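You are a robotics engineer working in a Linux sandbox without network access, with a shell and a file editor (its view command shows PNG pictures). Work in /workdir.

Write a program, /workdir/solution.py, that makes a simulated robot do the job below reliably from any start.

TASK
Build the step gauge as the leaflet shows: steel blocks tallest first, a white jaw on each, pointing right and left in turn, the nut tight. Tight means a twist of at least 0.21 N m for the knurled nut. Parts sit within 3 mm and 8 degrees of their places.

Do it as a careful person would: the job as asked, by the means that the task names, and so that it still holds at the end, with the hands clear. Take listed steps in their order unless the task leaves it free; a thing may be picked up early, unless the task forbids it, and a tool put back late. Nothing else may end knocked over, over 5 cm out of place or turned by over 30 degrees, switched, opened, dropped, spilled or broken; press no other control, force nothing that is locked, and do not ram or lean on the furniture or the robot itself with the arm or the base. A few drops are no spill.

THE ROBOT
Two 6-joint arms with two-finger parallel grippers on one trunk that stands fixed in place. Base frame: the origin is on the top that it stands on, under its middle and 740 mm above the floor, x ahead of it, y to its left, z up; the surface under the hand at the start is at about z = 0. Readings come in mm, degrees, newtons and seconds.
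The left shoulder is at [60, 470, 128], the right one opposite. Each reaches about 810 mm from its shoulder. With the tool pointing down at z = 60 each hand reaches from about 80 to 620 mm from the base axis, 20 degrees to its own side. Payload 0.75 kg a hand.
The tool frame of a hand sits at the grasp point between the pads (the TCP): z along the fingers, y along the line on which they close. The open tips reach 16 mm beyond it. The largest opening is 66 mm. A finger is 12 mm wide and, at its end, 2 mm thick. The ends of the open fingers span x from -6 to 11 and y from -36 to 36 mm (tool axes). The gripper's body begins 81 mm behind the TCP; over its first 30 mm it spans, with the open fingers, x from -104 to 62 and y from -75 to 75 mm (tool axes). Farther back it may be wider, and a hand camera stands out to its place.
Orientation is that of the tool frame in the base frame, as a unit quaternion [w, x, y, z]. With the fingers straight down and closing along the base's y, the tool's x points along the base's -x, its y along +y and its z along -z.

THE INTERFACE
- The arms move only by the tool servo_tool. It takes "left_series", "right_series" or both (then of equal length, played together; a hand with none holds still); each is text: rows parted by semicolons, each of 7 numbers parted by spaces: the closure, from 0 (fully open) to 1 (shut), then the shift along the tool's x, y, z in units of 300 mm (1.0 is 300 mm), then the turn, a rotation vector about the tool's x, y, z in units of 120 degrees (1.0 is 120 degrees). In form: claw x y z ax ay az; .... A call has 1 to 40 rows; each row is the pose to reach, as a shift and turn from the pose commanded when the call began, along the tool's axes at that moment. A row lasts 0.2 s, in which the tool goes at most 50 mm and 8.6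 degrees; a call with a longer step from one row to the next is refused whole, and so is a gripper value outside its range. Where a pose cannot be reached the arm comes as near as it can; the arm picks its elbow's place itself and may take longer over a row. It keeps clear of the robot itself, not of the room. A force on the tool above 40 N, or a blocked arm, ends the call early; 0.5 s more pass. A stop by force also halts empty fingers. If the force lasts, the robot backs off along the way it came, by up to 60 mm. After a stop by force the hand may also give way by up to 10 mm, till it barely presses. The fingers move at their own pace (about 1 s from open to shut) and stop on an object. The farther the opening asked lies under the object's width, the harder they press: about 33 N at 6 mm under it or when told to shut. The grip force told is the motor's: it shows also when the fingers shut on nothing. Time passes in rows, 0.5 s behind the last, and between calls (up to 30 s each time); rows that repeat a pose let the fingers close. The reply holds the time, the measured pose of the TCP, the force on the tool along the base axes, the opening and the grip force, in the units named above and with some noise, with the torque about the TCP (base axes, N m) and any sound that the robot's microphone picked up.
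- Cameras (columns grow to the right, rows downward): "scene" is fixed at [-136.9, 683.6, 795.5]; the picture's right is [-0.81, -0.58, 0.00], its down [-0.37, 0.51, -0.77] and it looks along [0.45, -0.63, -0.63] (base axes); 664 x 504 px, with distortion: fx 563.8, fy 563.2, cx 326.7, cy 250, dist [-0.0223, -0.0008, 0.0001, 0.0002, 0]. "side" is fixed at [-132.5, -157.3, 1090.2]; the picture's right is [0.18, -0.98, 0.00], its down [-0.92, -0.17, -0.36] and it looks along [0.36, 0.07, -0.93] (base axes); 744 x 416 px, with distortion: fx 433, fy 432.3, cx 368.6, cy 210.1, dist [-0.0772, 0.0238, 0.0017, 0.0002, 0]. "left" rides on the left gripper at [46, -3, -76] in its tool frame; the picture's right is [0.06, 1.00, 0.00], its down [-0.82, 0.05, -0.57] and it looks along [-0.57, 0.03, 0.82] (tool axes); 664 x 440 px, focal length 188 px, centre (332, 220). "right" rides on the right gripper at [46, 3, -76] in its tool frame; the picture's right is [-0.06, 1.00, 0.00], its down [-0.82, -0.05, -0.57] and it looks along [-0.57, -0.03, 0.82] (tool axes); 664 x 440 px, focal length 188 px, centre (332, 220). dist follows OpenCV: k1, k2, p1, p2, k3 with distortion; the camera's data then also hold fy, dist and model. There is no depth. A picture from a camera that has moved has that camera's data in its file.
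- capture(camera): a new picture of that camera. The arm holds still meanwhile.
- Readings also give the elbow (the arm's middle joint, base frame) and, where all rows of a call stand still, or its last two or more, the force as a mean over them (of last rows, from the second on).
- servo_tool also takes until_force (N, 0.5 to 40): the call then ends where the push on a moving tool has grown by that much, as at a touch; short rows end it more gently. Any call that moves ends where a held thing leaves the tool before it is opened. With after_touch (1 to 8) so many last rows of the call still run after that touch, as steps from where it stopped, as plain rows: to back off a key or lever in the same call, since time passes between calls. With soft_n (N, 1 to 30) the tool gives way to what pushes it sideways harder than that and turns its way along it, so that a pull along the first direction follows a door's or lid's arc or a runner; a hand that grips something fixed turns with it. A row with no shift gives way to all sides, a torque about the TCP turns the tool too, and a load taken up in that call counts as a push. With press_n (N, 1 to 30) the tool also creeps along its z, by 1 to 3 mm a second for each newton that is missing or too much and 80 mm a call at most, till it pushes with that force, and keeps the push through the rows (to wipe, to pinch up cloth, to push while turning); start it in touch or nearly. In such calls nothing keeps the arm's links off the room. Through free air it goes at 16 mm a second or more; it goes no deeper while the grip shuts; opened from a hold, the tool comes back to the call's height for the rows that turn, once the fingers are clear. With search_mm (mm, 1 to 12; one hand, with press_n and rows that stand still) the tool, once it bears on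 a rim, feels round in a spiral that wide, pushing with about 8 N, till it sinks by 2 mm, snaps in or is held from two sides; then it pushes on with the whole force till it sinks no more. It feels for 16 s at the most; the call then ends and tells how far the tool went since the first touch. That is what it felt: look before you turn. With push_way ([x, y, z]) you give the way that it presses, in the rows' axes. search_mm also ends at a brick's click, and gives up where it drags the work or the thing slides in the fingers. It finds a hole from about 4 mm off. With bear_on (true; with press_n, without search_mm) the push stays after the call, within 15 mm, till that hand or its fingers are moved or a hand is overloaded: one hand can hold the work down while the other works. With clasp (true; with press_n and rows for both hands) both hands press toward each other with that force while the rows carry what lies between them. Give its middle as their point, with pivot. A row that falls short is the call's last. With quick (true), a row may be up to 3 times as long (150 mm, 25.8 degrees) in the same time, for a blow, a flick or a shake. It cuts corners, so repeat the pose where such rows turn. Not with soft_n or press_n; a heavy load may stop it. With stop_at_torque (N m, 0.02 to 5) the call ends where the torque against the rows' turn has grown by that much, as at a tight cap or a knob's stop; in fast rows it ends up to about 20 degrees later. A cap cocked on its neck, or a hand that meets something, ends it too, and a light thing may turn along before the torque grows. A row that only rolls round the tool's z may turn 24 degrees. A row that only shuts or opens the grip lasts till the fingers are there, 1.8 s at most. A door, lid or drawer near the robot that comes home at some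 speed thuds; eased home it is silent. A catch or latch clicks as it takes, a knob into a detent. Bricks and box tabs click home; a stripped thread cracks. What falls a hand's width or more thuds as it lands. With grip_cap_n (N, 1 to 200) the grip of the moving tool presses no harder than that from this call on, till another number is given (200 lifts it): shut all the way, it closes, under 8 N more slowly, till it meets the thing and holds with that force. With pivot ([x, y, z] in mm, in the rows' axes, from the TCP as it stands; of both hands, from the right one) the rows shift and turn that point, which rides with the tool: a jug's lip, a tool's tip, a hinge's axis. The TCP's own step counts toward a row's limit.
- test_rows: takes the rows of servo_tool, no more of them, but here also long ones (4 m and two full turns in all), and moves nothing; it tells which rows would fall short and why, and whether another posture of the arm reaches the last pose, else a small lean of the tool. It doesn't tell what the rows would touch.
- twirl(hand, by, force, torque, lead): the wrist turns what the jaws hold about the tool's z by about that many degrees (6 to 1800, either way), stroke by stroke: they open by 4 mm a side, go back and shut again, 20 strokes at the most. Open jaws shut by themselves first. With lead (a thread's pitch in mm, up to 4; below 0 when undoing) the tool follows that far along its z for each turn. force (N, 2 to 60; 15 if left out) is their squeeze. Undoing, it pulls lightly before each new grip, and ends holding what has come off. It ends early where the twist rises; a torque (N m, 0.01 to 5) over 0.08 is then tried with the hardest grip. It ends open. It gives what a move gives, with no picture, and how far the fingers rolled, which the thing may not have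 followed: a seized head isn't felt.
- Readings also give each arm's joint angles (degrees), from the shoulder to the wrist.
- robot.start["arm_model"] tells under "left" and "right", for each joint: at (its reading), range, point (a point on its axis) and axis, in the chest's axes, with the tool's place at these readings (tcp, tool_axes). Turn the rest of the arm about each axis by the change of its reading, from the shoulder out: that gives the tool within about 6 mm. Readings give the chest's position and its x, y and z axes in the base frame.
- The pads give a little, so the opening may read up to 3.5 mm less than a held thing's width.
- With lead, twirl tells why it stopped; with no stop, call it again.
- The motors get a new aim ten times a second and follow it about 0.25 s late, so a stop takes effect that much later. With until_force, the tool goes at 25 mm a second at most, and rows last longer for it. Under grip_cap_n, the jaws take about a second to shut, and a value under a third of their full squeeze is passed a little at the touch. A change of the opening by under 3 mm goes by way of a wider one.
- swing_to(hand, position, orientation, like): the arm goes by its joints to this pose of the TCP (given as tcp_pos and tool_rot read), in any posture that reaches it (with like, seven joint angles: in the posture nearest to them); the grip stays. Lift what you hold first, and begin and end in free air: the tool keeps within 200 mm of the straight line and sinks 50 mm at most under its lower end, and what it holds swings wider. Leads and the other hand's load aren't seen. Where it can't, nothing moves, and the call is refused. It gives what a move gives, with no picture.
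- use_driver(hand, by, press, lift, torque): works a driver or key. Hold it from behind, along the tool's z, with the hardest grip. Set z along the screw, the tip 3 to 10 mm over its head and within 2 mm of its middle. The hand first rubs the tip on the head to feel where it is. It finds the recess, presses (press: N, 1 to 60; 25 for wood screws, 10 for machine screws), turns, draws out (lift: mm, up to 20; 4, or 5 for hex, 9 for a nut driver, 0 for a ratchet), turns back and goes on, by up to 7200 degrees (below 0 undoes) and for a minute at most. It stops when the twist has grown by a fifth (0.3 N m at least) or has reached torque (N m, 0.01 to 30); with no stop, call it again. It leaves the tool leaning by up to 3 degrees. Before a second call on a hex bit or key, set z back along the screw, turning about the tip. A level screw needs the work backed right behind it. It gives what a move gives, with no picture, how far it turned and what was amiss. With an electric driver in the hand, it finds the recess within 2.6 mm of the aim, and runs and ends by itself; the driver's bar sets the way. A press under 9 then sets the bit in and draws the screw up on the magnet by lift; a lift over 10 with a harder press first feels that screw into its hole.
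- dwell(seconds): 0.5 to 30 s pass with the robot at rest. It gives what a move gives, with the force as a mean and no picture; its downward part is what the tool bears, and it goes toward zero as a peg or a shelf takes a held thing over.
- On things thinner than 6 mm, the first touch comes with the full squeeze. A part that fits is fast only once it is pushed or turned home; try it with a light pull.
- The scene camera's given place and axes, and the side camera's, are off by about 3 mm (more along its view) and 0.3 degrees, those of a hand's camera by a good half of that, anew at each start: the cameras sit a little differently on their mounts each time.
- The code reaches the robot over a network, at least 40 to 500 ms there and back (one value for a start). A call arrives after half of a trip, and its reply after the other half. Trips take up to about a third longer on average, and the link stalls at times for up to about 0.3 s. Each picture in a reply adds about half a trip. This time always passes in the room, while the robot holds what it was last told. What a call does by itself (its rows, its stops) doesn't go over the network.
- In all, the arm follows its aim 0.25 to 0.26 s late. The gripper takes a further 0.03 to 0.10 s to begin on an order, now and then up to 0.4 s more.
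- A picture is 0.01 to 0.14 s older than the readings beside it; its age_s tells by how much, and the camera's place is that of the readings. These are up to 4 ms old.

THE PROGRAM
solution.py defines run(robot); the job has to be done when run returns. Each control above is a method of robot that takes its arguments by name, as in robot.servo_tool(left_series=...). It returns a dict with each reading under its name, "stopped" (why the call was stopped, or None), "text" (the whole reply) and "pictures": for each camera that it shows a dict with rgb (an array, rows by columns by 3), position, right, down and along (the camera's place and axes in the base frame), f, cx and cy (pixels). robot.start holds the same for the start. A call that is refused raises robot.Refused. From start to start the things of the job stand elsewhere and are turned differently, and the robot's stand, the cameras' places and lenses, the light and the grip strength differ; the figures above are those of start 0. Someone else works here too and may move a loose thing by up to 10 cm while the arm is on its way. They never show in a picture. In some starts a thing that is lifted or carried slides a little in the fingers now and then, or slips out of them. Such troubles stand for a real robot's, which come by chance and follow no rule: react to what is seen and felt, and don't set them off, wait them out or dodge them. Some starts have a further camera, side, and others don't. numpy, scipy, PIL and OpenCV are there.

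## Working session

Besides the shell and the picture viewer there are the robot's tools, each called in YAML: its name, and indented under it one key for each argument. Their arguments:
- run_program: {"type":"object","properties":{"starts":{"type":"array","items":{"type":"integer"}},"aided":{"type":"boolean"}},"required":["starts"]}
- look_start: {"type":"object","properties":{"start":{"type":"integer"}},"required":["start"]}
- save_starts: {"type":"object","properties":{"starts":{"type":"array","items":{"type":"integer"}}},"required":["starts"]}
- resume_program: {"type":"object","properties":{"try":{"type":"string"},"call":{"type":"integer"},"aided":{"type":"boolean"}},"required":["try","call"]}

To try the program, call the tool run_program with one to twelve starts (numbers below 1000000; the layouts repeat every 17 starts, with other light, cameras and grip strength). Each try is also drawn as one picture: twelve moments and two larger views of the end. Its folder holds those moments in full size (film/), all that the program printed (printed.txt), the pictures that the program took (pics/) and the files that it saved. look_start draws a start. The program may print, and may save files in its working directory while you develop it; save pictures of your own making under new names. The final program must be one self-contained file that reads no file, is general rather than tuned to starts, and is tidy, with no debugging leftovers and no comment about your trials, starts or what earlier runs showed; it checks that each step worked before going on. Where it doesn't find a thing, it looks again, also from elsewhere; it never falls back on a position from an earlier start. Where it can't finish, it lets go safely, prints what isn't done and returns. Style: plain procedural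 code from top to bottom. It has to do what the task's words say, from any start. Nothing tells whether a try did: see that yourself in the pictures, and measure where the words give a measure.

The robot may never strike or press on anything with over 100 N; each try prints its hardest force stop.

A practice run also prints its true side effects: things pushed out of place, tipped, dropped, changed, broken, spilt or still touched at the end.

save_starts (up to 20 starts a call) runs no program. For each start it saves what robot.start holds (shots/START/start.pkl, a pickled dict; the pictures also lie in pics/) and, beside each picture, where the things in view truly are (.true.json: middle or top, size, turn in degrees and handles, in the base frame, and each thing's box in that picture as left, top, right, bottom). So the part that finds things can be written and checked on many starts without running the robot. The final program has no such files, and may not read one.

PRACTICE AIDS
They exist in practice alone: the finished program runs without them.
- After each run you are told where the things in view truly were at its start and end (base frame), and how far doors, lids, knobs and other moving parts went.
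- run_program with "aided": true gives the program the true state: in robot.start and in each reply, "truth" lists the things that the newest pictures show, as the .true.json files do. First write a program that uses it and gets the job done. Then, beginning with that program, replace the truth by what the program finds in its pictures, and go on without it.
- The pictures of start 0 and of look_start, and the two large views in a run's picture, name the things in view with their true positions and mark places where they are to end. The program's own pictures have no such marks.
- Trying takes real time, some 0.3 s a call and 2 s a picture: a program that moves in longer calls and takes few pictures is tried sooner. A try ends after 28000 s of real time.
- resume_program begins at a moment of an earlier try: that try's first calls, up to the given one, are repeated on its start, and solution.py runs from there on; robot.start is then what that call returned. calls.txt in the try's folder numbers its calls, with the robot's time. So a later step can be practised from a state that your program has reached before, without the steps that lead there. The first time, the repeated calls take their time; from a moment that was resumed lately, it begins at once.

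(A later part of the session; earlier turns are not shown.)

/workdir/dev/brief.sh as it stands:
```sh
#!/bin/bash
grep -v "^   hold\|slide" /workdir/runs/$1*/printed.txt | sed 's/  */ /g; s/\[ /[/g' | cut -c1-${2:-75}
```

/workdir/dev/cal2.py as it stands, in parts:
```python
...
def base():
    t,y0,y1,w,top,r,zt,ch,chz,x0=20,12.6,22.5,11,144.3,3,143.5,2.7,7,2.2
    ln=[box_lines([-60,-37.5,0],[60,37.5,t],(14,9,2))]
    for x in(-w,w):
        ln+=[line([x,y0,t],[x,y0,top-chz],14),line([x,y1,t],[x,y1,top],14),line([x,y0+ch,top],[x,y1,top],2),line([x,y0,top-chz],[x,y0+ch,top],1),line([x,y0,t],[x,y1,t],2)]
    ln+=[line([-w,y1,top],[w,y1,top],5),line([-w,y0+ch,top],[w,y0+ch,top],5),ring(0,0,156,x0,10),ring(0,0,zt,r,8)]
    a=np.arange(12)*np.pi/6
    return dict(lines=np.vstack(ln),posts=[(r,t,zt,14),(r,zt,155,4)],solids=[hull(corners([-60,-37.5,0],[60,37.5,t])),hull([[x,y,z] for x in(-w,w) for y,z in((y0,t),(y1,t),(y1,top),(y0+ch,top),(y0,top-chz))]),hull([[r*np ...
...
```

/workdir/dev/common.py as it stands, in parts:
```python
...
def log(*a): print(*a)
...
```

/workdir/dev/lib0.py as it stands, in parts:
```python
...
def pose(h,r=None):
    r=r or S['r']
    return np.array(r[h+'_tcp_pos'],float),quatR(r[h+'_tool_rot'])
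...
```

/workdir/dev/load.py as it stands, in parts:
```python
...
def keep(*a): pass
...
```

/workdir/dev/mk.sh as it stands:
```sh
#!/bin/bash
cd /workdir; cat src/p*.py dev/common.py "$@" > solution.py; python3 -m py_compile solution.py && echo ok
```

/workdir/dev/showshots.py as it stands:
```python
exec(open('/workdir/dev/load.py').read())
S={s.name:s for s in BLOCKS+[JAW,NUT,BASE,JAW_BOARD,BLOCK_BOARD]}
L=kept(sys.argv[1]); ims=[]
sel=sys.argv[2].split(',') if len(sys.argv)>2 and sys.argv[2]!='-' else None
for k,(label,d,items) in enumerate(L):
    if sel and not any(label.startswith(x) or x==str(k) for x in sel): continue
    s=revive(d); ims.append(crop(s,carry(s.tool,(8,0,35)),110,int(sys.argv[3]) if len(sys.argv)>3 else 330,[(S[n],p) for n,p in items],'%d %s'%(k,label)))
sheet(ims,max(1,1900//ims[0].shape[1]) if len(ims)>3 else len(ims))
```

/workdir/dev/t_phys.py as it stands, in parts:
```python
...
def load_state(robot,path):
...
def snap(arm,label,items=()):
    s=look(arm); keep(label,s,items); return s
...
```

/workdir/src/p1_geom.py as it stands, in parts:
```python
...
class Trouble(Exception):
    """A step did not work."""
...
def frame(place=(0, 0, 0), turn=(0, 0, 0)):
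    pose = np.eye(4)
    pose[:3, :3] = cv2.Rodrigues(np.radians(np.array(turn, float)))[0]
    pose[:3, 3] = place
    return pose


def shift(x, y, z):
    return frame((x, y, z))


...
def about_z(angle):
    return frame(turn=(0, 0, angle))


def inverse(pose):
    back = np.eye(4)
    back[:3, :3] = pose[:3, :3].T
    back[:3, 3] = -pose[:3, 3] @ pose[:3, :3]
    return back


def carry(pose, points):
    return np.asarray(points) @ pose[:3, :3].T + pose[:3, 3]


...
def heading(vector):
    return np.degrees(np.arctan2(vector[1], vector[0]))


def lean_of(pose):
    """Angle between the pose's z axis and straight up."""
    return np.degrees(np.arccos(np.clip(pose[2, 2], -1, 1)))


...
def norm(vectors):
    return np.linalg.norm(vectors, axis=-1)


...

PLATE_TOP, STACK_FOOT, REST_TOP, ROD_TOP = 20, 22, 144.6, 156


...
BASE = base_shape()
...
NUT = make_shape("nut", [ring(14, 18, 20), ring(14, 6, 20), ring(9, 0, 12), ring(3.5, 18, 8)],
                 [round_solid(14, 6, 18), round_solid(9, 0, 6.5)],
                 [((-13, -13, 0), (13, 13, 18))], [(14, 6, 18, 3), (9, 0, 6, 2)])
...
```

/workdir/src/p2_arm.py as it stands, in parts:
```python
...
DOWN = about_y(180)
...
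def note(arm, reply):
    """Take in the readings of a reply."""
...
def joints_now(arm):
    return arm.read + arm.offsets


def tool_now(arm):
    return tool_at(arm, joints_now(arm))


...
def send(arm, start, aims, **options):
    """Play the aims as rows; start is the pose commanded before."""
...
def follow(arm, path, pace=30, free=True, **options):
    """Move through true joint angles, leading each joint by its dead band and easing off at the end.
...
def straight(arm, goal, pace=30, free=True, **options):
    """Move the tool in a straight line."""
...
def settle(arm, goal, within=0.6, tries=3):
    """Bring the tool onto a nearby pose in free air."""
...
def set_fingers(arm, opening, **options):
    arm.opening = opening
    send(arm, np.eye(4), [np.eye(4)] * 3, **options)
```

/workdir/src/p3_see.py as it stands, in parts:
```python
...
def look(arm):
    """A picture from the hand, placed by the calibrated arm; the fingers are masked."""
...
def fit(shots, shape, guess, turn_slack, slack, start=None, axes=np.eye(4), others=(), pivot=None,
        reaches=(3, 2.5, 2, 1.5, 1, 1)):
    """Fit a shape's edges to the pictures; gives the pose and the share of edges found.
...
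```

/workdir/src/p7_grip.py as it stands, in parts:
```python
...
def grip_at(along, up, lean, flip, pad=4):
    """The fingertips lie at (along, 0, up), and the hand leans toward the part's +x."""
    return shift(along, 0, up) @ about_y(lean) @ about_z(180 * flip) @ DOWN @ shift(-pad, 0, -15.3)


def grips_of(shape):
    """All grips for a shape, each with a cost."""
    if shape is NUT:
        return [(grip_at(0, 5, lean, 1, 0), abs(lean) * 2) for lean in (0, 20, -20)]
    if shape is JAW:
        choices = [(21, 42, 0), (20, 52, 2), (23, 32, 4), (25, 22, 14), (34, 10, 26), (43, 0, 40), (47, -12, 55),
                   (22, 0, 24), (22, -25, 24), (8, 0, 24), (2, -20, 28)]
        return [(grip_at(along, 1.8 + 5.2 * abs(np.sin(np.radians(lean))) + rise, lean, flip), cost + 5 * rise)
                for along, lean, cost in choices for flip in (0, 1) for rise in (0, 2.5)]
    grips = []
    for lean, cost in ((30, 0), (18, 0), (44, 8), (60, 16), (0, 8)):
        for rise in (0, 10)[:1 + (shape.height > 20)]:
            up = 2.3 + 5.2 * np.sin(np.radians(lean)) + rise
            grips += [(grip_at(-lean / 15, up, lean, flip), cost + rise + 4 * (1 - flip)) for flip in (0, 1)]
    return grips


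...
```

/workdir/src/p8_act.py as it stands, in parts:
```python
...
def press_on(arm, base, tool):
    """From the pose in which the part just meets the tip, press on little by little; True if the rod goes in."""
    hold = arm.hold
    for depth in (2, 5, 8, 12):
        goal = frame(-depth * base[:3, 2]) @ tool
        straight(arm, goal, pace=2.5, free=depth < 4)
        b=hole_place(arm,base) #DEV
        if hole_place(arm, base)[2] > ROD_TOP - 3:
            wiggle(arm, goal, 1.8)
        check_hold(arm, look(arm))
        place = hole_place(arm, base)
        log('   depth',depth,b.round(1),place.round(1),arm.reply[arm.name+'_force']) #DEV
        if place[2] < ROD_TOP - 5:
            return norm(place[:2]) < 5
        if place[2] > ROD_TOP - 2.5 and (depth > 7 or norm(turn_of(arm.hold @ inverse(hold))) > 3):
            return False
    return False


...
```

resume_program:
  try: "018_start0"
  call: 393
  aided: true

```text
start 0: the program ran to its end; ended at 1020 s after 91 calls; force stops 0; side effects: sg nut is still touched; picture: runs/019_start0/film.png
truly, at the start (base frame, mm): step gauge base middle [249.0, -37.0, 78.0], turned -7.0 degrees; thirty millimetre block middle [367.0, 75.0, 27.0], turned 154.0 degrees; ceramic jaw middle [173.0, -325.0, 5.0], turned -32.0 degrees; twenty-four millimetre block middle [158.0, 200.0, 12.0], turned -124.0 degrees; ceramic jaw middle [215.0, -188.0, 21.0], turned 85.0 degrees; eighteen millimetre block middle [368.0, 168.0, 21.0], turned 152.0 degrees; ceramic jaw middle [379.0, -325.0, 5.0], turned -138.0 degrees; twelve millimetre block middle [125.0, 5.0, 6.0], turned -142.0 degrees; ceramic jaw middle [357.0, -179.0, 17.0], turned -26.0 degrees; knurled nut middle [246.0,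 -401.0, 9.0], turned -143.0 degrees; jaw board middle [256.0, -177.0, 8.0], turned -84.0 degrees; block board middle [353.0, 146.0, 6.0], turned -83.0 degrees
truly, at the end (base frame, mm): step gauge base middle [250.0, -36.0, 78.0], turned -7.0 degrees; thirty millimetre block middle [250.0, -36.0, 37.0], turned 173.0 degrees; ceramic jaw middle [271.0, -39.0, 57.0], turned -9.0 degrees; twenty-four millimetre block middle [249.0, -36.0, 74.0], turned -99.0 degrees; ceramic jaw middle [228.0, -33.0, 91.0], turned 172.0 degrees; eighteen millimetre block middle [250.0, -36.0, 105.0], turned 172.0 degrees; ceramic jaw middle [271.0, -38.0, 119.0], turned -5.0 degrees; twelve millimetre block middle [249.0, -36.0, 130.0], turned 173.0 degrees; ceramic jaw middle [228.0, -34.0, 140.0], turned 173.0 degrees; knurled nut middle [250.0, -36.0, 161.0], turned 135.0 degrees; jaw board middle [256.0, -177.0, 8.0], turned -84.0 degrees; block board middle [353.0, 146.0, 6.0], turned -83.0 degrees; step gauge leaflet middle [564.0, -121.0, 133.0], turned -91.0 degrees
 [0.23 0.38 0.29] from [ 23. -28. 175.]
   tip at [2.  1.8 2.4]
   aim [0 0] above [ -0.9  -0.7 160.5]
   hold 0.77 [ 0.2  0.2 -0.4] tip 0.1 w 22.8
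   depth 2 [ -1.2   0.2 153.9] [  0.3   0.2 153.7] [0.5, -1.8, -1.4]
   hold 0.79 [-0.   0.1  0. ] tip -0.0 w 22.8
   depth 5 [ -0.6  -0.3 150.6] [ -0.    0.2 151.1] [0.9, -3.5, -0.3]
   hold 0.81 [-0.  0. -0.] tip -0.0 w 22.8
   depth 8 [ -0.7  -0.2 147.5] [  0.3   0.2 148.3] [0.8, -2.7, -1.0]
    slide [ -0.4  -0.8 138.4] step 10.0 [-0.1, -2.6, -1.7]
   hold 0.81 [ 0.1 -0.   0.2] tip 0.2 w 22.8
   down 2.9 drop 0 [  0.1  -0.1 138.9] 136
  truth [('step gau', [250.0, -36.0, 78.0], -7.0, 0), ('twelve m', [249.0, -36.0, 130.0], 173.0, 0), ('ceramic ', [228.0, -34.0, 140.0], 173.0, 8)]
STATE s7 t 940.1
nut right lean 0 flip 1 cost 12 open 44 drop 0 0.2s
  picked True 26.8 [-7.12 -2.29 -1.52] [-0.01  0.03  0.  ]
STATE s8 t 972.2
   hold 0.78 [ 1.2 -0.2 -0.8] tip 4.8 w 26.8
   base 0.74 [ -1.2   2.  156.1] [-0.07  0.35  0.38] from [ 15. -55. 167.]
   hold 0.78 [ 0.1 -0.  -0.1] tip 0.4 w 26.8
   base 0.62 [ -0.1  -0.1 155.3] [ 0.01 -0.14 -1.2 ] from [ -1.  23. 182.]
   tip at [-0.4 -0.2  1.9]
   aim [0 0] above [  2.   -0.1 159.1]
STATE s9 t 994.9
   hold 0.79 [0.  0.  0.1] tip 0.4 w 26.8
depth 1 [ -1.5   1.1 155.2] [1.5, 5.6, 4.1] 
  truth [('step gau', [250.0, -36.0, 78.0], -7.0, 0), ('twelve m', [249.0, -36.0, 130.0], 173.0, 0), ('ceramic ', [228.0, -34.0, 140.0], 173.0, 8), ('knurled ', [248.0, -34.0, 165.0], 134.0, 4)]
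   hold 0.78 [ 0.4 -0.  -0.1] tip 1.8 w 26.4
depth 3 [ -1.5  -0.2 155. ] [-0.7, -1.9, -1.3] 
  truth [('step gau', [250.0, -36.0, 78.0], -7.0, 0), ('twelve m', [249.0, -36.0, 130.0], 173.0, 0), ('ceramic ', [228.0, -34.0, 140.0], 173.0, 8), ('knurled ', [247.0, -35.0, 165.0], 135.0, 2)]
   hold 0.77 [ 0.1 -0.  -0.2] tip 0.3 w 26.4
depth 5 [ -1.4  -0.2 155.3] [-0.5, 1.6, 3.3] 
  truth [('step gau', [250.0, -36.0, 78.0], -7.0, 0), ('twelve m', [249.0, -36.0, 130.0], 173.0, 0), ('ceramic ', [228.0, -34.0, 140.0], 173.0, 8), ('knurled ', [248.0, -35.0, 165.0], 135.0, 2)]
   hold 0.74 [ 0.1  0.  -0.1] tip 1.1 w 26.4
depth 7 [  0.8  -1.4 151.2] [1.2, -1.4, -1.2] allow a turn about the tool's z of: [200.0, -150.0]|chest position: [0.0, -0.1, 128.2]|chest axes: [[1.0, 0.0, 0.0], [0.0, 1.0, 0.0], [0.0, 0.0, 1.0]]
  truth [('step gau', [250.0, -36.0, 78.0], -7.0, 0), ('twelve m', [249.0, -36.0, 130.0], 173.0, 0), ('ceramic ', [228.0, -34.0, 140.0], 173.0, 8), ('knurled ', [250.0, -36.0, 161.0], 135.0, 0)]
```

```bash
cd /workdir; dev/brief.sh 019 160 | head -22; python3 dev/showshots.py 019 2,3,4,7 450
```

```text
jaw right lean -25 flip 1 cost 45 open 42 relay 3.5s
 picked True 23.5 [-4.72 -3.54 2.13] [-0.09 0. -0.69]
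jaw left lean 42 flip 1 cost 13 open 42 drop 0 0.7s
 picked True 22.8 [2.87 5.04 2.4 ] [-0.18 -0.07 -0.55]
 base 0.79 [1.2 1.9 157.8] [0.31 0.24 0.14] from [11. 50. 178.]
 base 0.80 [2.4 1.8 159.2] [0.23 0.38 0.29] from [23. -28. 175.]
 tip at [2. 1.8 2.4]
 aim [0 0] above [-0.9 -0.7 160.5]
 depth 2 [-1.2 0.2 153.9] [0.3 0.2 153.7] [0.5, -1.8, -1.4]
 depth 5 [-0.6 -0.3 150.6] [-0. 0.2 151.1] [0.9, -3.5, -0.3]
 depth 8 [-0.7 -0.2 147.5] [0.3 0.2 148.3] [0.8, -2.7, -1.0]
 down 2.9 drop 0 [0.1 -0.1 138.9] 136
 truth [('step gau', [250.0, -36.0, 78.0], -7.0, 0), ('twelve m', [249.0, -36.0, 130.0], 173.0, 0), ('ceramic ', [228.0, -34.0, 140.0], 173.0, 8)]
STATE s7 t 940.1
nut right lean 0 flip 1 cost 12 open 44 drop 0 0.2s
 picked True 26.8 [-7.12 -2.29 -1.52] [-0.01 0.03 0. ]
STATE s8 t 972.2
 base 0.74 [-1.2 2. 156.1] [-0.07 0.35 0.38] from [15. -55. 167.]
 base 0.62 [-0.1 -0.1 155.3] [0.01 -0.14 -1.2 ] from [-1. 23. 182.]
 tip at [-0.4 -0.2 1.9]
 aim [0 0] above [2. -0.1 159.1]
STATE s9 t 994.9
```

View /workdir/dev/v.png

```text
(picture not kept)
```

```bash
cd /workdir; tail -2 runs/019_start0/calls.txt; cat > dev/t4.py <<'E'
def truth_near(cell):
    r=cell.robot.dwell(seconds=.5)
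    print('  truth',[(t['name'][:8],t['centre'],t['yaw'],t['tilt']) for t in r.get('truth',[]) if norm(np.array(t['centre'][:2])-cell.base.pose[:2,3])<45 and (t['centre'][2]>135 or 'base' in t['name'])])
def run(robot):
    cell=load_state(robot,'/workdir/runs/019_start0/s9.pkl'); arm=cell.arms[1]
    print(tool_now(arm)[:3,3],arm.read)
    for k in range(4):
        r=robot.twirl(hand='right',by=1800 if k else 360,force=15,torque=0.28,lead=1.0); note(arm,r)
        print(k,r['t'],r['stopped'],[k for k in r if not k.startswith(('left','right'))]); print([l for l in r['text'].split('\n') if not l.startswith(('left','right','chest'))])
        print(tool_now(arm)[:3,3],arm.read,arm.width,r['right_force'],r['right_moment']); snap(arm,'tw'); truth_near(cell)
E
dev/mk.sh dev/t_phys.py dev/t4.py
```

```text
483 1018.3 s capture
484 1019.7 s dwell
ok
```

resume_program:
  try: "019_start0"
  call: 484
  aided: true

```text
start 0: the program ran to its end; ended at 1086 s after 13 calls; force stops 0; side effects: sg jaw3 is still touched; sg nut is still touched; picture: runs/020_start0/film.png
truly, at the start (base frame, mm): step gauge base middle [249.0, -37.0, 78.0], turned -7.0 degrees; thirty millimetre block middle [367.0, 75.0, 27.0], turned 154.0 degrees; ceramic jaw middle [173.0, -325.0, 5.0], turned -32.0 degrees; twenty-four millimetre block middle [158.0, 200.0, 12.0], turned -124.0 degrees; ceramic jaw middle [215.0, -188.0, 21.0], turned 85.0 degrees; eighteen millimetre block middle [368.0, 168.0, 21.0], turned 152.0 degrees; ceramic jaw middle [379.0, -325.0, 5.0], turned -138.0 degrees; twelve millimetre block middle [125.0, 5.0, 6.0], turned -142.0 degrees; ceramic jaw middle [357.0, -179.0, 17.0], turned -26.0 degrees; knurled nut middle [246.0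, -401.0, 9.0], turned -143.0 degrees; jaw board middle [256.0, -177.0, 8.0], turned -84.0 degrees; block board middle [353.0, 146.0, 6.0], turned -83.0 degrees
truly, at the end (base frame, mm): step gauge base middle [250.0, -36.0, 78.0], turned -7.0 degrees; thirty millimetre block middle [250.0, -36.0, 37.0], turned 173.0 degrees; ceramic jaw middle [271.0, -39.0, 57.0], turned -9.0 degrees; twenty-four millimetre block middle [249.0, -36.0, 74.0], turned -99.0 degrees; ceramic jaw middle [228.0, -33.0, 91.0], turned 172.0 degrees; eighteen millimetre block middle [250.0, -36.0, 105.0], turned 172.0 degrees; ceramic jaw middle [271.0, -38.0, 119.0], turned -5.0 degrees; twelve millimetre block middle [250.0, -36.0, 130.0], turned 171.0 degrees; ceramic jaw middle [228.0, -33.0, 140.0], turned 171.0 degrees; knurled nut middle [250.0, -36.0, 160.0], turned 146.0 degrees; jaw board middle [256.0, -177.0, 8.0], turned -84.0 degrees; block board middle [353.0, 146.0, 6.0], turned -83.0 degrees; step gauge leaflet middle [564.0, -121.0, 133.0], turned -91.0 degrees
[249.   -38.61 172.32] [ 66.7   19.21  74.88   1.17  79.06 -24.35]
0 1055.6 None ['stopped', 'text', 't', 'chest position', 'chest axes', 'fingers rolled', 'strokes', 'truth', 'pictures']
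['t: 1055.6', 'fingers rolled: 360.0', 'strokes: 4']
[248.56 -39.97 165.43] [ 66.6   19.57  75.63   1.35  78.71 153.08] 61.8 [-1.7, -3.6, -1.9] [0.08, -0.1, 0.02]
  truth [('step gau', [250.0, -36.0, 78.0], -7.0, 0), ('ceramic ', [228.0, -33.0, 140.0], 172.0, 8), ('knurled ', [250.0, -36.0, 160.0], 140.0, 0)]
1 1076.8 the grip shut on nothing ['stopped', 'text', 't', 'chest position', 'chest axes', 'fingers rolled', 'strokes', 'truth', 'pictures']
['t: 1076.8', 'fingers rolled: 0.0', 'strokes: 0', 'stopped: the grip shut on nothing']
[251.48 -40.03 163.6 ] [66.51 19.34 76.35  0.81 77.52 21.01] 29.9 [0.1, -1.9, -0.4] [0.07, -0.06, -0.01]
  truth [('step gau', [250.0, -36.0, 78.0], -7.0, 0), ('ceramic ', [228.0, -34.0, 140.0], 175.0, 8), ('knurled ', [250.0, -36.0, 160.0], 140.0, 0)]
2 1080.5 the jaws are shut, and hold nothing ['stopped', 'text', 't', 'chest position', 'chest axes', 'fingers rolled', 'strokes', 'truth', 'pictures']
['t: 1080.5', 'fingers rolled: 0.0', 'strokes: 0', 'stopped: the jaws are shut, and hold nothing']
[251.38 -40.03 163.7 ] [66.51 19.33 76.34  0.81 77.54 20.91] 29.5 [0.9, 1.1, 1.4] [-0.24, -0.1, 0.01]
  truth [('step gau', [250.0, -36.0, 78.0], -7.0, 0), ('ceramic ', [228.0, -33.0, 140.0], 172.0, 8), ('knurled ', [250.0, -36.0, 160.0], 145.0, 0)]
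3 1084.3 the jaws are shut, and hold nothing ['stopped', 'text', 't', 'chest position', 'chest axes', 'fingers rolled', 'strokes', 'truth', 'pictures']
['t: 1084.3', 'fingers rolled: 0.0', 'strokes: 0', 'stopped: the jaws are shut, and hold nothing']
[250.55 -40.91 163.83] [66.52 19.26 76.4   0.91 77.78 20.49] 28.9 [-1.6, -3.8, -0.4] [-0.04, -0.18, 0.03]
  truth [('step gau', [250.0, -36.0, 78.0], -7.0, 0), ('ceramic ', [228.0, -33.0, 140.0], 171.0, 8), ('knurled ', [250.0, -36.0, 160.0], 146.0, 0)]
```

```bash
cd /workdir; python3 - <<'E'
def sub(f,a,b):
    s=open(f).read(); assert a in s,(f,a); open(f,'w').write(s.replace(a,b))
sub('src/p7_grip.py','grip_at(0, 5, lean, 1, 0)','grip_at(0, 7, lean, 1, 1)')
sub('src/p8_act.py','''        if place[2] < ROD_TOP - 5:
''','''        if place[2] < ROD_TOP - (2.8 if arm.load is NUT else 5):
''')
open('src/p8_act.py','a').write('''

def twirl(arm, by, **options):
    note(arm, arm.robot.twirl(hand=arm.name, by=by, lead=np.sign(by) * THREAD_PITCH, **options))
    arm.goal, arm.opening = arm.read, arm.width
    log('   twirl',arm.reply['t'],[l for l in arm.reply['text'].split('\\n') if not l.startswith(('left','right','chest','t:'))],arm.width,arm.reply[arm.name+'_moment']) #DEV
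    return arm.reply["stopped"] or ""


def straddle_nut(cell, arm, base, nut):
    """Set the open fingers round the nut on the rod; gives the nut's pose as seen."""
    def stance(rise):
        way = heading((inverse(base) @ tool_now(arm))[:, 0]) - 180
        turn = np.clip(joints_now(arm)[5] + 20, -150, 150)
        return shift(*nut[:2, 3], base[2, 3] + ROD_TOP + 16.5 + rise) @ about_z(heading(base[:, 0]) + way + turn) @ DOWN

    set_fingers(arm, 50)
    straight(arm, shift(0, 0, 14) @ tool_now(arm), pace=10)
    straight(arm, stance(14), pace=10)
    shot = look(arm)
    seen, score = fit([shot], NUT, nut, 2, 2, reaches=(5, 4, 3, 2, 1.5, 1, 1))
    log('   nut %.2f'%score,carry(inverse(base),seen[:3,3]).round(1),'lean %.1f'%lean_of(seen)); keep('nut',shot,[(NUT,seen),(BASE,base)]) #DEV
    if score < 0.4:
        raise Trouble("the nut is not on the rod")
    settle(arm, stance(14), within=1)
    straight(arm, stance(0), pace=6)
    settle(arm, stance(0), within=1, tries=2)
    return seen
''')
sub('src/p1_geom.py','PLATE_TOP, STACK_FOOT, REST_TOP, ROD_TOP = 20, 22, 144.6, 156','PLATE_TOP, STACK_FOOT, REST_TOP, ROD_TOP = 20, 22, 144.6, 156\nTHREAD_PITCH = 1.0')
s=open('dev/t4.py').read()
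s=s[:s.index('def run')]+'''def run(robot):
    cell=load_state(robot,'/workdir/runs/019_start0/s9.pkl'); arm=cell.arms[1]
    nut=tool_now(arm)@arm.hold; base=shift(*(nut[:2,3]-cell.base.pose[:2,3]),1)@cell.base.pose; nut=frame(nut[:3,3])
    send(arm,np.eye(4),[shift(0,0,-3)]*2)
    twirl(arm,180,torque=0.28); truth_near(cell); arm.load=None
    for k in range(6):
        nut=straddle_nut(cell,arm,base,nut); print(carry(inverse(base),tool_now(arm)[:3,3]),arm.read[5])
        why=twirl(arm,720,torque=0.28); print(carry(inverse(base),tool_now(arm)[:3,3]),arm.read[5]); truth_near(cell); nut=shift(0,0,-arm.reply['fingers rolled']/360)@nut
        if why and k>3: break
'''
open('dev/t4.py','w').write(s)
E
dev/mk.sh dev/t_phys.py dev/t4.py
```

```text
ok
```

resume_program:
  try: "019_start0"
  call: 484
  aided: true

```text
start 0: the program crashed; ended at 1035 s after 6 calls; force stops 0; side effects: none; picture: runs/021_start0/film.png
truly, at the start (base frame, mm): step gauge base middle [249.0, -37.0, 78.0], turned -7.0 degrees; thirty millimetre block middle [367.0, 75.0, 27.0], turned 154.0 degrees; ceramic jaw middle [173.0, -325.0, 5.0], turned -32.0 degrees; twenty-four millimetre block middle [158.0, 200.0, 12.0], turned -124.0 degrees; ceramic jaw middle [215.0, -188.0, 21.0], turned 85.0 degrees; eighteen millimetre block middle [368.0, 168.0, 21.0], turned 152.0 degrees; ceramic jaw middle [379.0, -325.0, 5.0], turned -138.0 degrees; twelve millimetre block middle [125.0, 5.0, 6.0], turned -142.0 degrees; ceramic jaw middle [357.0, -179.0, 17.0], turned -26.0 degrees; knurled nut middle [246.0, -401.0, 9.0], turned -143.0 degrees; jaw board middle [256.0, -177.0, 8.0], turned -84.0 degrees; block board middle [353.0, 146.0, 6.0], turned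 -83.0 degrees
truly, at the end (base frame, mm): step gauge base middle [250.0, -36.0, 78.0], turned -7.0 degrees; thirty millimetre block middle [250.0, -36.0, 37.0], turned 173.0 degrees; ceramic jaw middle [271.0, -39.0, 57.0], turned -9.0 degrees; twenty-four millimetre block middle [249.0, -36.0, 74.0], turned -99.0 degrees; ceramic jaw middle [228.0, -33.0, 91.0], turned 172.0 degrees; eighteen millimetre block middle [250.0, -36.0, 105.0], turned 172.0 degrees; ceramic jaw middle [271.0, -38.0, 119.0], turned -5.0 degrees; ceramic jaw middle [228.0, -34.0, 140.0], turned 173.0 degrees; knurled nut middle [250.0, -36.0, 160.0], turned -42.0 degrees; jaw board middle [256.0, -177.0, 8.0], turned -84.0 degrees; block board middle [353.0, 146.0, 6.0], turned -83.0 degrees; step gauge leaflet middle [564.0, -121.0, 133.0], turned -91.0 degrees
   twirl 1030.8 ['fingers rolled: 180.0', 'strokes: 2'] 41.8 [0.03, 0.02, 0.01]
  truth [('step gau', [250.0, -36.0, 78.0], -7.0, 0), ('ceramic ', [228.0, -34.0, 140.0], 173.0, 8), ('knurled ', [250.0, -36.0, 160.0], -42.0, 0)]
Traceback (most recent call last):
  File "solution.py", line 1314, in run
    nut=straddle_nut(cell,arm,base,nut); print(carry(inverse(base),tool_now(arm)[:3,3]),arm.read[5])
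  File "solution.py", line 1226, in straddle_nut
    straight(arm, stance(14), pace=10)
    ~~~~~~~~^^^^^^^^^^^^^^^^^^^^^^^^^^
  File "solution.py", line 299, in straight
    raise Trouble(f"the {arm.name} arm cannot move straight to where it is needed")
<run_path>.Trouble: the right arm cannot move straight to where it is needed
```

```bash
cd /workdir; dev/brief.sh 021 260 | head -14
```

```text
 twirl 1030.8 ['fingers rolled: 180.0', 'strokes: 2'] 41.8 [0.03, 0.02, 0.01]
 truth [('step gau', [250.0, -36.0, 78.0], -7.0, 0), ('ceramic ', [228.0, -34.0, 140.0], 173.0, 8), ('knurled ', [250.0, -36.0, 160.0], -42.0, 0)]
Traceback (most recent call last):
 File "solution.py", line 1314, in run
 nut=straddle_nut(cell,arm,base,nut); print(carry(inverse(base),tool_now(arm)[:3,3]),arm.read[5])
 File "solution.py", line 1226, in straddle_nut
 straight(arm, stance(14), pace=10)
 ~~~~~~~~^^^^^^^^^^^^^^^^^^^^^^^^^^
 File "solution.py", line 299, in straight
 raise Trouble(f"the {arm.name} arm cannot move straight to where it is needed")
```

```bash
cd /workdir; python3 - <<'E'
def sub(f,a,b):
    s=open(f).read(); assert a in s,(f,a); open(f,'w').write(s.replace(a,b))
sub('src/p8_act.py','''    def stance(rise):
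        way = heading((inverse(base) @ tool_now(arm))[:, 0]) - 180
        turn = np.clip(joints_now(arm)[5] + 20, -150, 150)
        return shift(*nut[:2, 3], base[2, 3] + ROD_TOP + 16.5 + rise) @ about_z(heading(base[:, 0]) + way + turn) @ DOWN

    set_fingers(arm, 50)
    straight(arm, shift(0, 0, 14) @ tool_now(arm), pace=10)
    straight(arm, stance(14), pace=10)
''','''    way = heading(-tool_now(arm)[:, 0]) + 0.3 * arm.read[5]

    def stance(rise):
        return frame((*nut[:2, 3], base[2, 3] + ROD_TOP + 16.5 + rise), (0, 0, way)) @ DOWN

    set_fingers(arm, 50)
    straight(arm, shift(0, 0, 14) @ tool_now(arm), pace=10)
    straight(arm, stance(14), pace=10)
''')
E
dev/mk.sh dev/t_phys.py dev/t4.py
```

```text
ok
```

resume_program:
  try: "019_start0"
  call: 484
  aided: true

```text
start 0: the program ran to its end; ended at 1441 s after 55 calls; force stops 0; side effects: none; picture: runs/022_start0/film.png
truly, at the start (base frame, mm): step gauge base middle [249.0, -37.0, 78.0], turned -7.0 degrees; thirty millimetre block middle [367.0, 75.0, 27.0], turned 154.0 degrees; ceramic jaw middle [173.0, -325.0, 5.0], turned -32.0 degrees; twenty-four millimetre block middle [158.0, 200.0, 12.0], turned -124.0 degrees; ceramic jaw middle [215.0, -188.0, 21.0], turned 85.0 degrees; eighteen millimetre block middle [368.0, 168.0, 21.0], turned 152.0 degrees; ceramic jaw middle [379.0, -325.0, 5.0], turned -138.0 degrees; twelve millimetre block middle [125.0, 5.0, 6.0], turned -142.0 degrees; ceramic jaw middle [357.0, -179.0, 17.0], turned -26.0 degrees; knurled nut middle [246.0, -401.0, 9.0], turned -143.0 degrees; jaw board middle [256.0, -177.0, 8.0], turned -84.0 degrees; block board middle [353.0, 146.0, 6.0], turned -83.0 degrees
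truly, at the end (base frame, mm): step gauge base middle [249.0, -37.0, 78.0], turned -7.0 degrees; thirty millimetre block middle [250.0, -36.0, 37.0], turned 173.0 degrees; ceramic jaw middle [271.0, -40.0, 57.0], turned -9.0 degrees; twenty-four millimetre block middle [249.0, -37.0, 74.0], turned -99.0 degrees; ceramic jaw middle [228.0, -34.0, 91.0], turned 172.0 degrees; eighteen millimetre block middle [250.0, -36.0, 105.0], turned 172.0 degrees; ceramic jaw middle [271.0, -38.0, 119.0], turned -5.0 degrees; ceramic jaw middle [228.0, -34.0, 141.0], turned 173.0 degrees; knurled nut middle [249.0, -37.0, 155.0], turned 48.0 degrees; jaw board middle [256.0, -177.0, 8.0], turned -84.0 degrees; block board middle [353.0, 146.0, 6.0], turned -83.0 degrees; step gauge leaflet middle [564.0, -121.0, 133.0], turned -91.0 degrees
   twirl 1030.8 ['fingers rolled: 180.0', 'strokes: 2'] 41.8 [0.03, 0.02, 0.01]
  truth [('step gau', [250.0, -36.0, 78.0], -7.0, 0), ('ceramic ', [228.0, -34.0, 140.0], 173.0, 8), ('knurled ', [250.0, -36.0, 160.0], -42.0, 0)]
   nut 0.80 [ -0.6  -0.3 151.8] lean 0.8
[ -1.82  -1.24 173.52] 110.00447146104814
   twirl 1128.5 ['fingers rolled: 535.0', 'strokes: 4', 'stopped: the grip shut on nothing'] 35.1 [0.18, -0.01, 0.14]
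[ -3.26   4.36 160.71] 82.25693994931143
  truth [('step gau', [250.0, -36.0, 78.0], -7.0, 0), ('ceramic ', [228.0, -33.0, 140.0], 171.0, 6), ('knurled ', [250.0, -36.0, 159.0], 146.0, 0)]
   nut 0.74 [ -0.1  -0.7 149.5] lean 1.0
[ -1.99  -1.56 172.92] 57.474145918781474
   twirl 1219.8 ['fingers rolled: 331.0', 'strokes: 6'] 65.7 [-0.06, -0.05, -0.01]
[  4.8   -0.04 170.  ] 175.26015775532682
  truth [('step gau', [250.0, -36.0, 78.0], -7.0, 0), ('ceramic ', [228.0, -33.0, 140.0], 171.0, 7), ('knurled ', [250.0, -36.0, 158.0], 178.0, 0)]
   nut 0.76 [ -0.5  -0.6 149. ] lean 1.1
[  0.49  -0.38 172.16] 123.58996319536315
   twirl 1316.3 ['fingers rolled: 463.0', 'strokes: 5'] 65.5 [0.0, 0.03, 0.01]
[  0.38  -0.07 165.33] 158.47718912209046
  truth [('step gau', [250.0, -36.0, 78.0], -7.0, 0), ('ceramic ', [228.0, -33.0, 140.0], 171.0, 5), ('knurled ', [250.0, -36.0, 157.0], 76.0, 0)]
   nut 0.79 [ -0.5  -1.  147.8] lean 1.9
[ -0.75  -0.92 170.79] 110.99514977483088
   twirl 1397.0 ['fingers rolled: 580.0', 'strokes: 7'] 42.1 [0.09, 0.01, -0.01]
[  1.86  -1.74 163.43] 156.82975484574362
  truth [('step gau', [249.0, -36.0, 78.0], -7.0, 0), ('ceramic ', [227.0, -34.0, 141.0], 173.0, 1), ('knurled ', [249.0, -36.0, 155.0], -131.0, 0)]
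   nut 0.80 [ -0.5  -1.4 146.1] lean 2.4
[ -0.82  -1.23 172.66] 110.00216389959124
   twirl 1439.5 ['fingers rolled: 254.0', 'strokes: 3', 'stopped: the twist at the wrist rose to the torque asked for'] 43.2 [0.12, -0.03, -0.02]
[ -6.14   3.3  169.15] 124.51753575907529
  truth [('step gau', [249.0, -37.0, 78.0], -7.0, 0), ('ceramic ', [228.0, -34.0, 141.0], 173.0, 0), ('knurled ', [249.0, -37.0, 155.0], 48.0, 0)]
```

```bash
cd /workdir; dev/brief.sh 022 260 | head -16
```

```text
 twirl 1030.8 ['fingers rolled: 180.0', 'strokes: 2'] 41.8 [0.03, 0.02, 0.01]
 truth [('step gau', [250.0, -36.0, 78.0], -7.0, 0), ('ceramic ', [228.0, -34.0, 140.0], 173.0, 8), ('knurled ', [250.0, -36.0, 160.0], -42.0, 0)]
 nut 0.80 [-0.6 -0.3 151.8] lean 0.8
[-1.82 -1.24 173.52] 110.00447146104814
 twirl 1128.5 ['fingers rolled: 535.0', 'strokes: 4', 'stopped: the grip shut on nothing'] 35.1 [0.18, -0.01, 0.14]
[-3.26 4.36 160.71] 82.25693994931143
 truth [('step gau', [250.0, -36.0, 78.0], -7.0, 0), ('ceramic ', [228.0, -33.0, 140.0], 171.0, 6), ('knurled ', [250.0, -36.0, 159.0], 146.0, 0)]
 nut 0.74 [-0.1 -0.7 149.5] lean 1.0
[-1.99 -1.56 172.92] 57.474145918781474
 twirl 1219.8 ['fingers rolled: 331.0', 'strokes: 6'] 65.7 [-0.06, -0.05, -0.01]
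[4.8 -0.04 170. ] 175.26015775532682
 truth [('step gau', [250.0, -36.0, 78.0], -7.0, 0), ('ceramic ', [228.0, -33.0, 140.0], 171.0, 7), ('knurled ', [250.0, -36.0, 158.0], 178.0, 0)]
 nut 0.76 [-0.5 -0.6 149. ] lean 1.1
[0.49 -0.38 172.16] 123.58996319536315
 twirl 1316.3 ['fingers rolled: 463.0', 'strokes: 5'] 65.5 [0.0, 0.03, 0.01]
[0.38 -0.07 165.33] 158.47718912209046
```

```bash
cd /workdir; grep -n "twirl" runs/022_start0/calls.txt; cat > dev/t5.py <<'E'
def nut_truth(r): return [(t['name'][:4],t['centre'],t['yaw']) for t in r.get('truth',[]) if 'nut' in t['name'] or 'base' in t['name']]
def run(robot):
    cell=load_state(robot,'/workdir/runs/019_start0/s9.pkl'); arm=cell.arms[1]; arm.load=None; arm.goal=arm.read; arm.opening=42
    base=shift(0.3,-1.5,1)@cell.base.pose; nut=frame(carry(base,(-.5,-1,146.5)))
    straight(arm,shift(0,0,20)@tool_now(arm)); q=joints_now(arm); q[5]=-140; follow(arm,[q])
    straight(arm,shift(0,0,-10)@tool_now(arm)); nut=straddle_nut(cell,arm,base,nut); set_fingers(arm,0); print(arm.width,arm.read[5])
    total=0
    for k in range(26):
        send(arm,np.eye(4),[about_z(5),about_z(10),about_z(10),about_z(10)]); total+=10; r=arm.reply
        s=robot.capture(camera='right') if k%2 else {}
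        print(total,'J6 %.1f'%arm.read[5],r['right_moment'],r['right_force'],carry(inverse(base),tool_now(arm)[:3,3]).round(1),nut_truth(s))
        if abs(r['right_moment'][2])>0.45: break
    set_fingers(arm,50); print(nut_truth(robot.capture(camera='right')))
E
dev/mk.sh dev/t_phys.py dev/t5.py
```

```text
487:487 1030.8 s twirl
496:496 1128.5 s twirl
508:508 1219.8 s twirl
517:517 1316.3 s twirl
529:529 1397.0 s twirl
538:538 1439.5 s twirl
ok
```

resume_program:
  try: "022_start0"
  call: 529
  aided: true

```text
start 0: the program ran to its end; ended at 1474 s after 55 calls; force stops 0; side effects: none; picture: runs/023_start0/film.png
truly, at the start (base frame, mm): step gauge base middle [249.0, -37.0, 78.0], turned -7.0 degrees; thirty millimetre block middle [367.0, 75.0, 27.0], turned 154.0 degrees; ceramic jaw middle [173.0, -325.0, 5.0], turned -32.0 degrees; twenty-four millimetre block middle [158.0, 200.0, 12.0], turned -124.0 degrees; ceramic jaw middle [215.0, -188.0, 21.0], turned 85.0 degrees; eighteen millimetre block middle [368.0, 168.0, 21.0], turned 152.0 degrees; ceramic jaw middle [379.0, -325.0, 5.0], turned -138.0 degrees; twelve millimetre block middle [125.0, 5.0, 6.0], turned -142.0 degrees; ceramic jaw middle [357.0, -179.0, 17.0], turned -26.0 degrees; knurled nut middle [246.0, -401.0, 9.0], turned -143.0 degrees; jaw board middle [256.0, -177.0, 8.0], turned -84.0 degrees; block board middle [353.0, 146.0, 6.0], turned -83.0 degrees
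truly, at the end (base frame, mm): step gauge base middle [252.0, -44.0, 78.0], turned -13.0 degrees; thirty millimetre block middle [252.0, -44.0, 37.0], turned 166.0 degrees; ceramic jaw middle [273.0, -49.0, 57.0], turned -16.0 degrees; twenty-four millimetre block middle [252.0, -44.0, 74.0], turned -106.0 degrees; ceramic jaw middle [231.0, -38.0, 91.0], turned 165.0 degrees; eighteen millimetre block middle [252.0, -44.0, 105.0], turned 165.0 degrees; ceramic jaw middle [273.0, -48.0, 119.0], turned -12.0 degrees; ceramic jaw middle [231.0, -38.0, 141.0], turned 165.0 degrees; knurled nut middle [252.0, -44.0, 155.0], turned 9.0 degrees; jaw board middle [256.0, -177.0, 8.0], turned -84.0 degrees; block board middle [353.0, 146.0, 6.0], turned -83.0 degrees; step gauge leaflet middle [564.0, -121.0, 133.0], turned -91.0 degrees
0], -170.0)]
50 J6 -46.7 [-0.27, 0.15, 0.06] [2.6, 5.5, 4.5] [ -0.1  -0.1 173.1] []
60 J6 -37.0 [0.17, -0.22, 0.07] [-0.4, -1.8, -0.3] [ -0.1  -0.1 173.1] [('step', [249.0, -36.0, 78.0], -7.0), ('knur', [249.0, -36.0, 155.0], 170.0)]
70 J6 -27.0 [-0.16, 0.14, 0.07] [1.6, 5.0, 2.4] [  0.1  -0.1 173.1] []
80 J6 -16.8 [0.12, 0.11, 0.09] [2.4, 1.5, 0.6] [  0.1  -0.1 173.1] [('step', [249.0, -37.0, 78.0], -7.0), ('knur', [249.0, -37.0, 155.0], 150.0)]
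90 J6 -7.1 [0.15, -0.25, 0.12] [-0.5, -1.0, -1.1] [  0.2  -0.2 173. ] []
100 J6 2.8 [-0.1, 0.19, 0.12] [4.1, 7.4, 3.2] [  0.1  -0.2 173.1] [('step', [249.0, -37.0, 78.0], -7.0), ('knur', [249.0, -37.0, 155.0], 131.0)]
110 J6 13.0 [-0.05, 0.08, 0.06] [0.8, 0.9, 1.3] [ -0.3  -1.  173.1] []
120 J6 22.7 [0.05, -0.1, 0.12] [-0.6, -1.7, -0.1] [ -0.5  -1.2 173.1] [('step', [249.0, -37.0, 78.0], -7.0), ('knur', [249.0, -37.0, 155.0], 119.0)]
130 J6 32.8 [0.09, -0.09, 0.13] [-0.4, -3.0, 0.7] [ -0.7  -1.1 173.1] []
140 J6 42.6 [0.15, -0.06, 0.15] [-1.0, -2.0, 0.1] [ -0.8  -1.2 173.2] [('step', [249.0, -37.0, 78.0], -7.0), ('knur', [249.0, -37.0, 155.0], 100.0)]
150 J6 52.6 [-0.03, 0.06, 0.15] [0.0, 1.4, -0.4] [ -1.   -1.1 173.2] []
160 J6 62.2 [-0.07, 0.02, 0.18] [0.5, 0.2, -0.4] [ -1.3  -1.  173.1] [('step', [249.0, -37.0, 78.0], -7.0), ('knur', [249.0, -37.0, 155.0], 82.0)]
170 J6 72.5 [-0.09, 0.04, 0.19] [0.6, 1.6, 0.7] [ -1.5  -0.7 172.8] []
180 J6 82.2 [-0.06, 0.06, 0.24] [0.4, 0.1, -0.1] [ -1.8  -0.5 172.7] [('step', [249.0, -37.0, 78.0], -7.0), ('knur', [249.0, -37.0, 155.0], 64.0)]
190 J6 92.1 [-0.18, 0.09, 0.25] [0.6, 3.8, -0.4] [ -1.8  -0.2 172.7] []
200 J6 101.8 [-0.15, 0.1, 0.31] [1.0, 3.5, -0.1] [ -1.8   0.2 172.8] [('step', [249.0, -37.0, 78.0], -7.0), ('knur', [249.0, -37.0, 155.0], 46.0)]
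210 J6 111.6 [-0.09, 0.14, 0.26] [1.1, 2.9, 0.0] [ -1.7   0.6 172.8] []
220 J6 121.7 [-0.11, 0.16, 0.3] [2.3, 6.8, 2.2] [ -1.7   1.  172.7] [('step', [249.0, -37.0, 78.0], -7.0), ('knur', [249.0, -37.0, 155.0], 28.0)]
230 J6 132.6 [0.1, -0.04, 0.15] [1.5, 3.7, 0.2] [ -2.6   1.5 173.3] []
240 J6 141.9 [0.08, 0.09, 0.26] [2.0, 5.6, 0.7] [ -3.1   2.7 173.3] [('step', [249.0, -38.0, 79.0], -7.0), ('knur', [249.0, -39.0, 155.0], 28.0)]
250 J6 151.2 [-0.02, 0.16, 0.42] [3.2, 7.9, 1.8] [ -2.    2.5 173.4] []
260 J6 161.4 [0.11, -0.02, 0.37] [3.2, 2.0, 0.3] [  2.6   0.4 172.9] [('step', [252.0, -44.0, 78.0], -13.0), ('knur', [252.0, -44.0, 155.0], 10.0)]
[('step', [252.0, -44.0, 78.0], -13.0), ('knur', [252.0, -44.0, 155.0], 9.0)]
```

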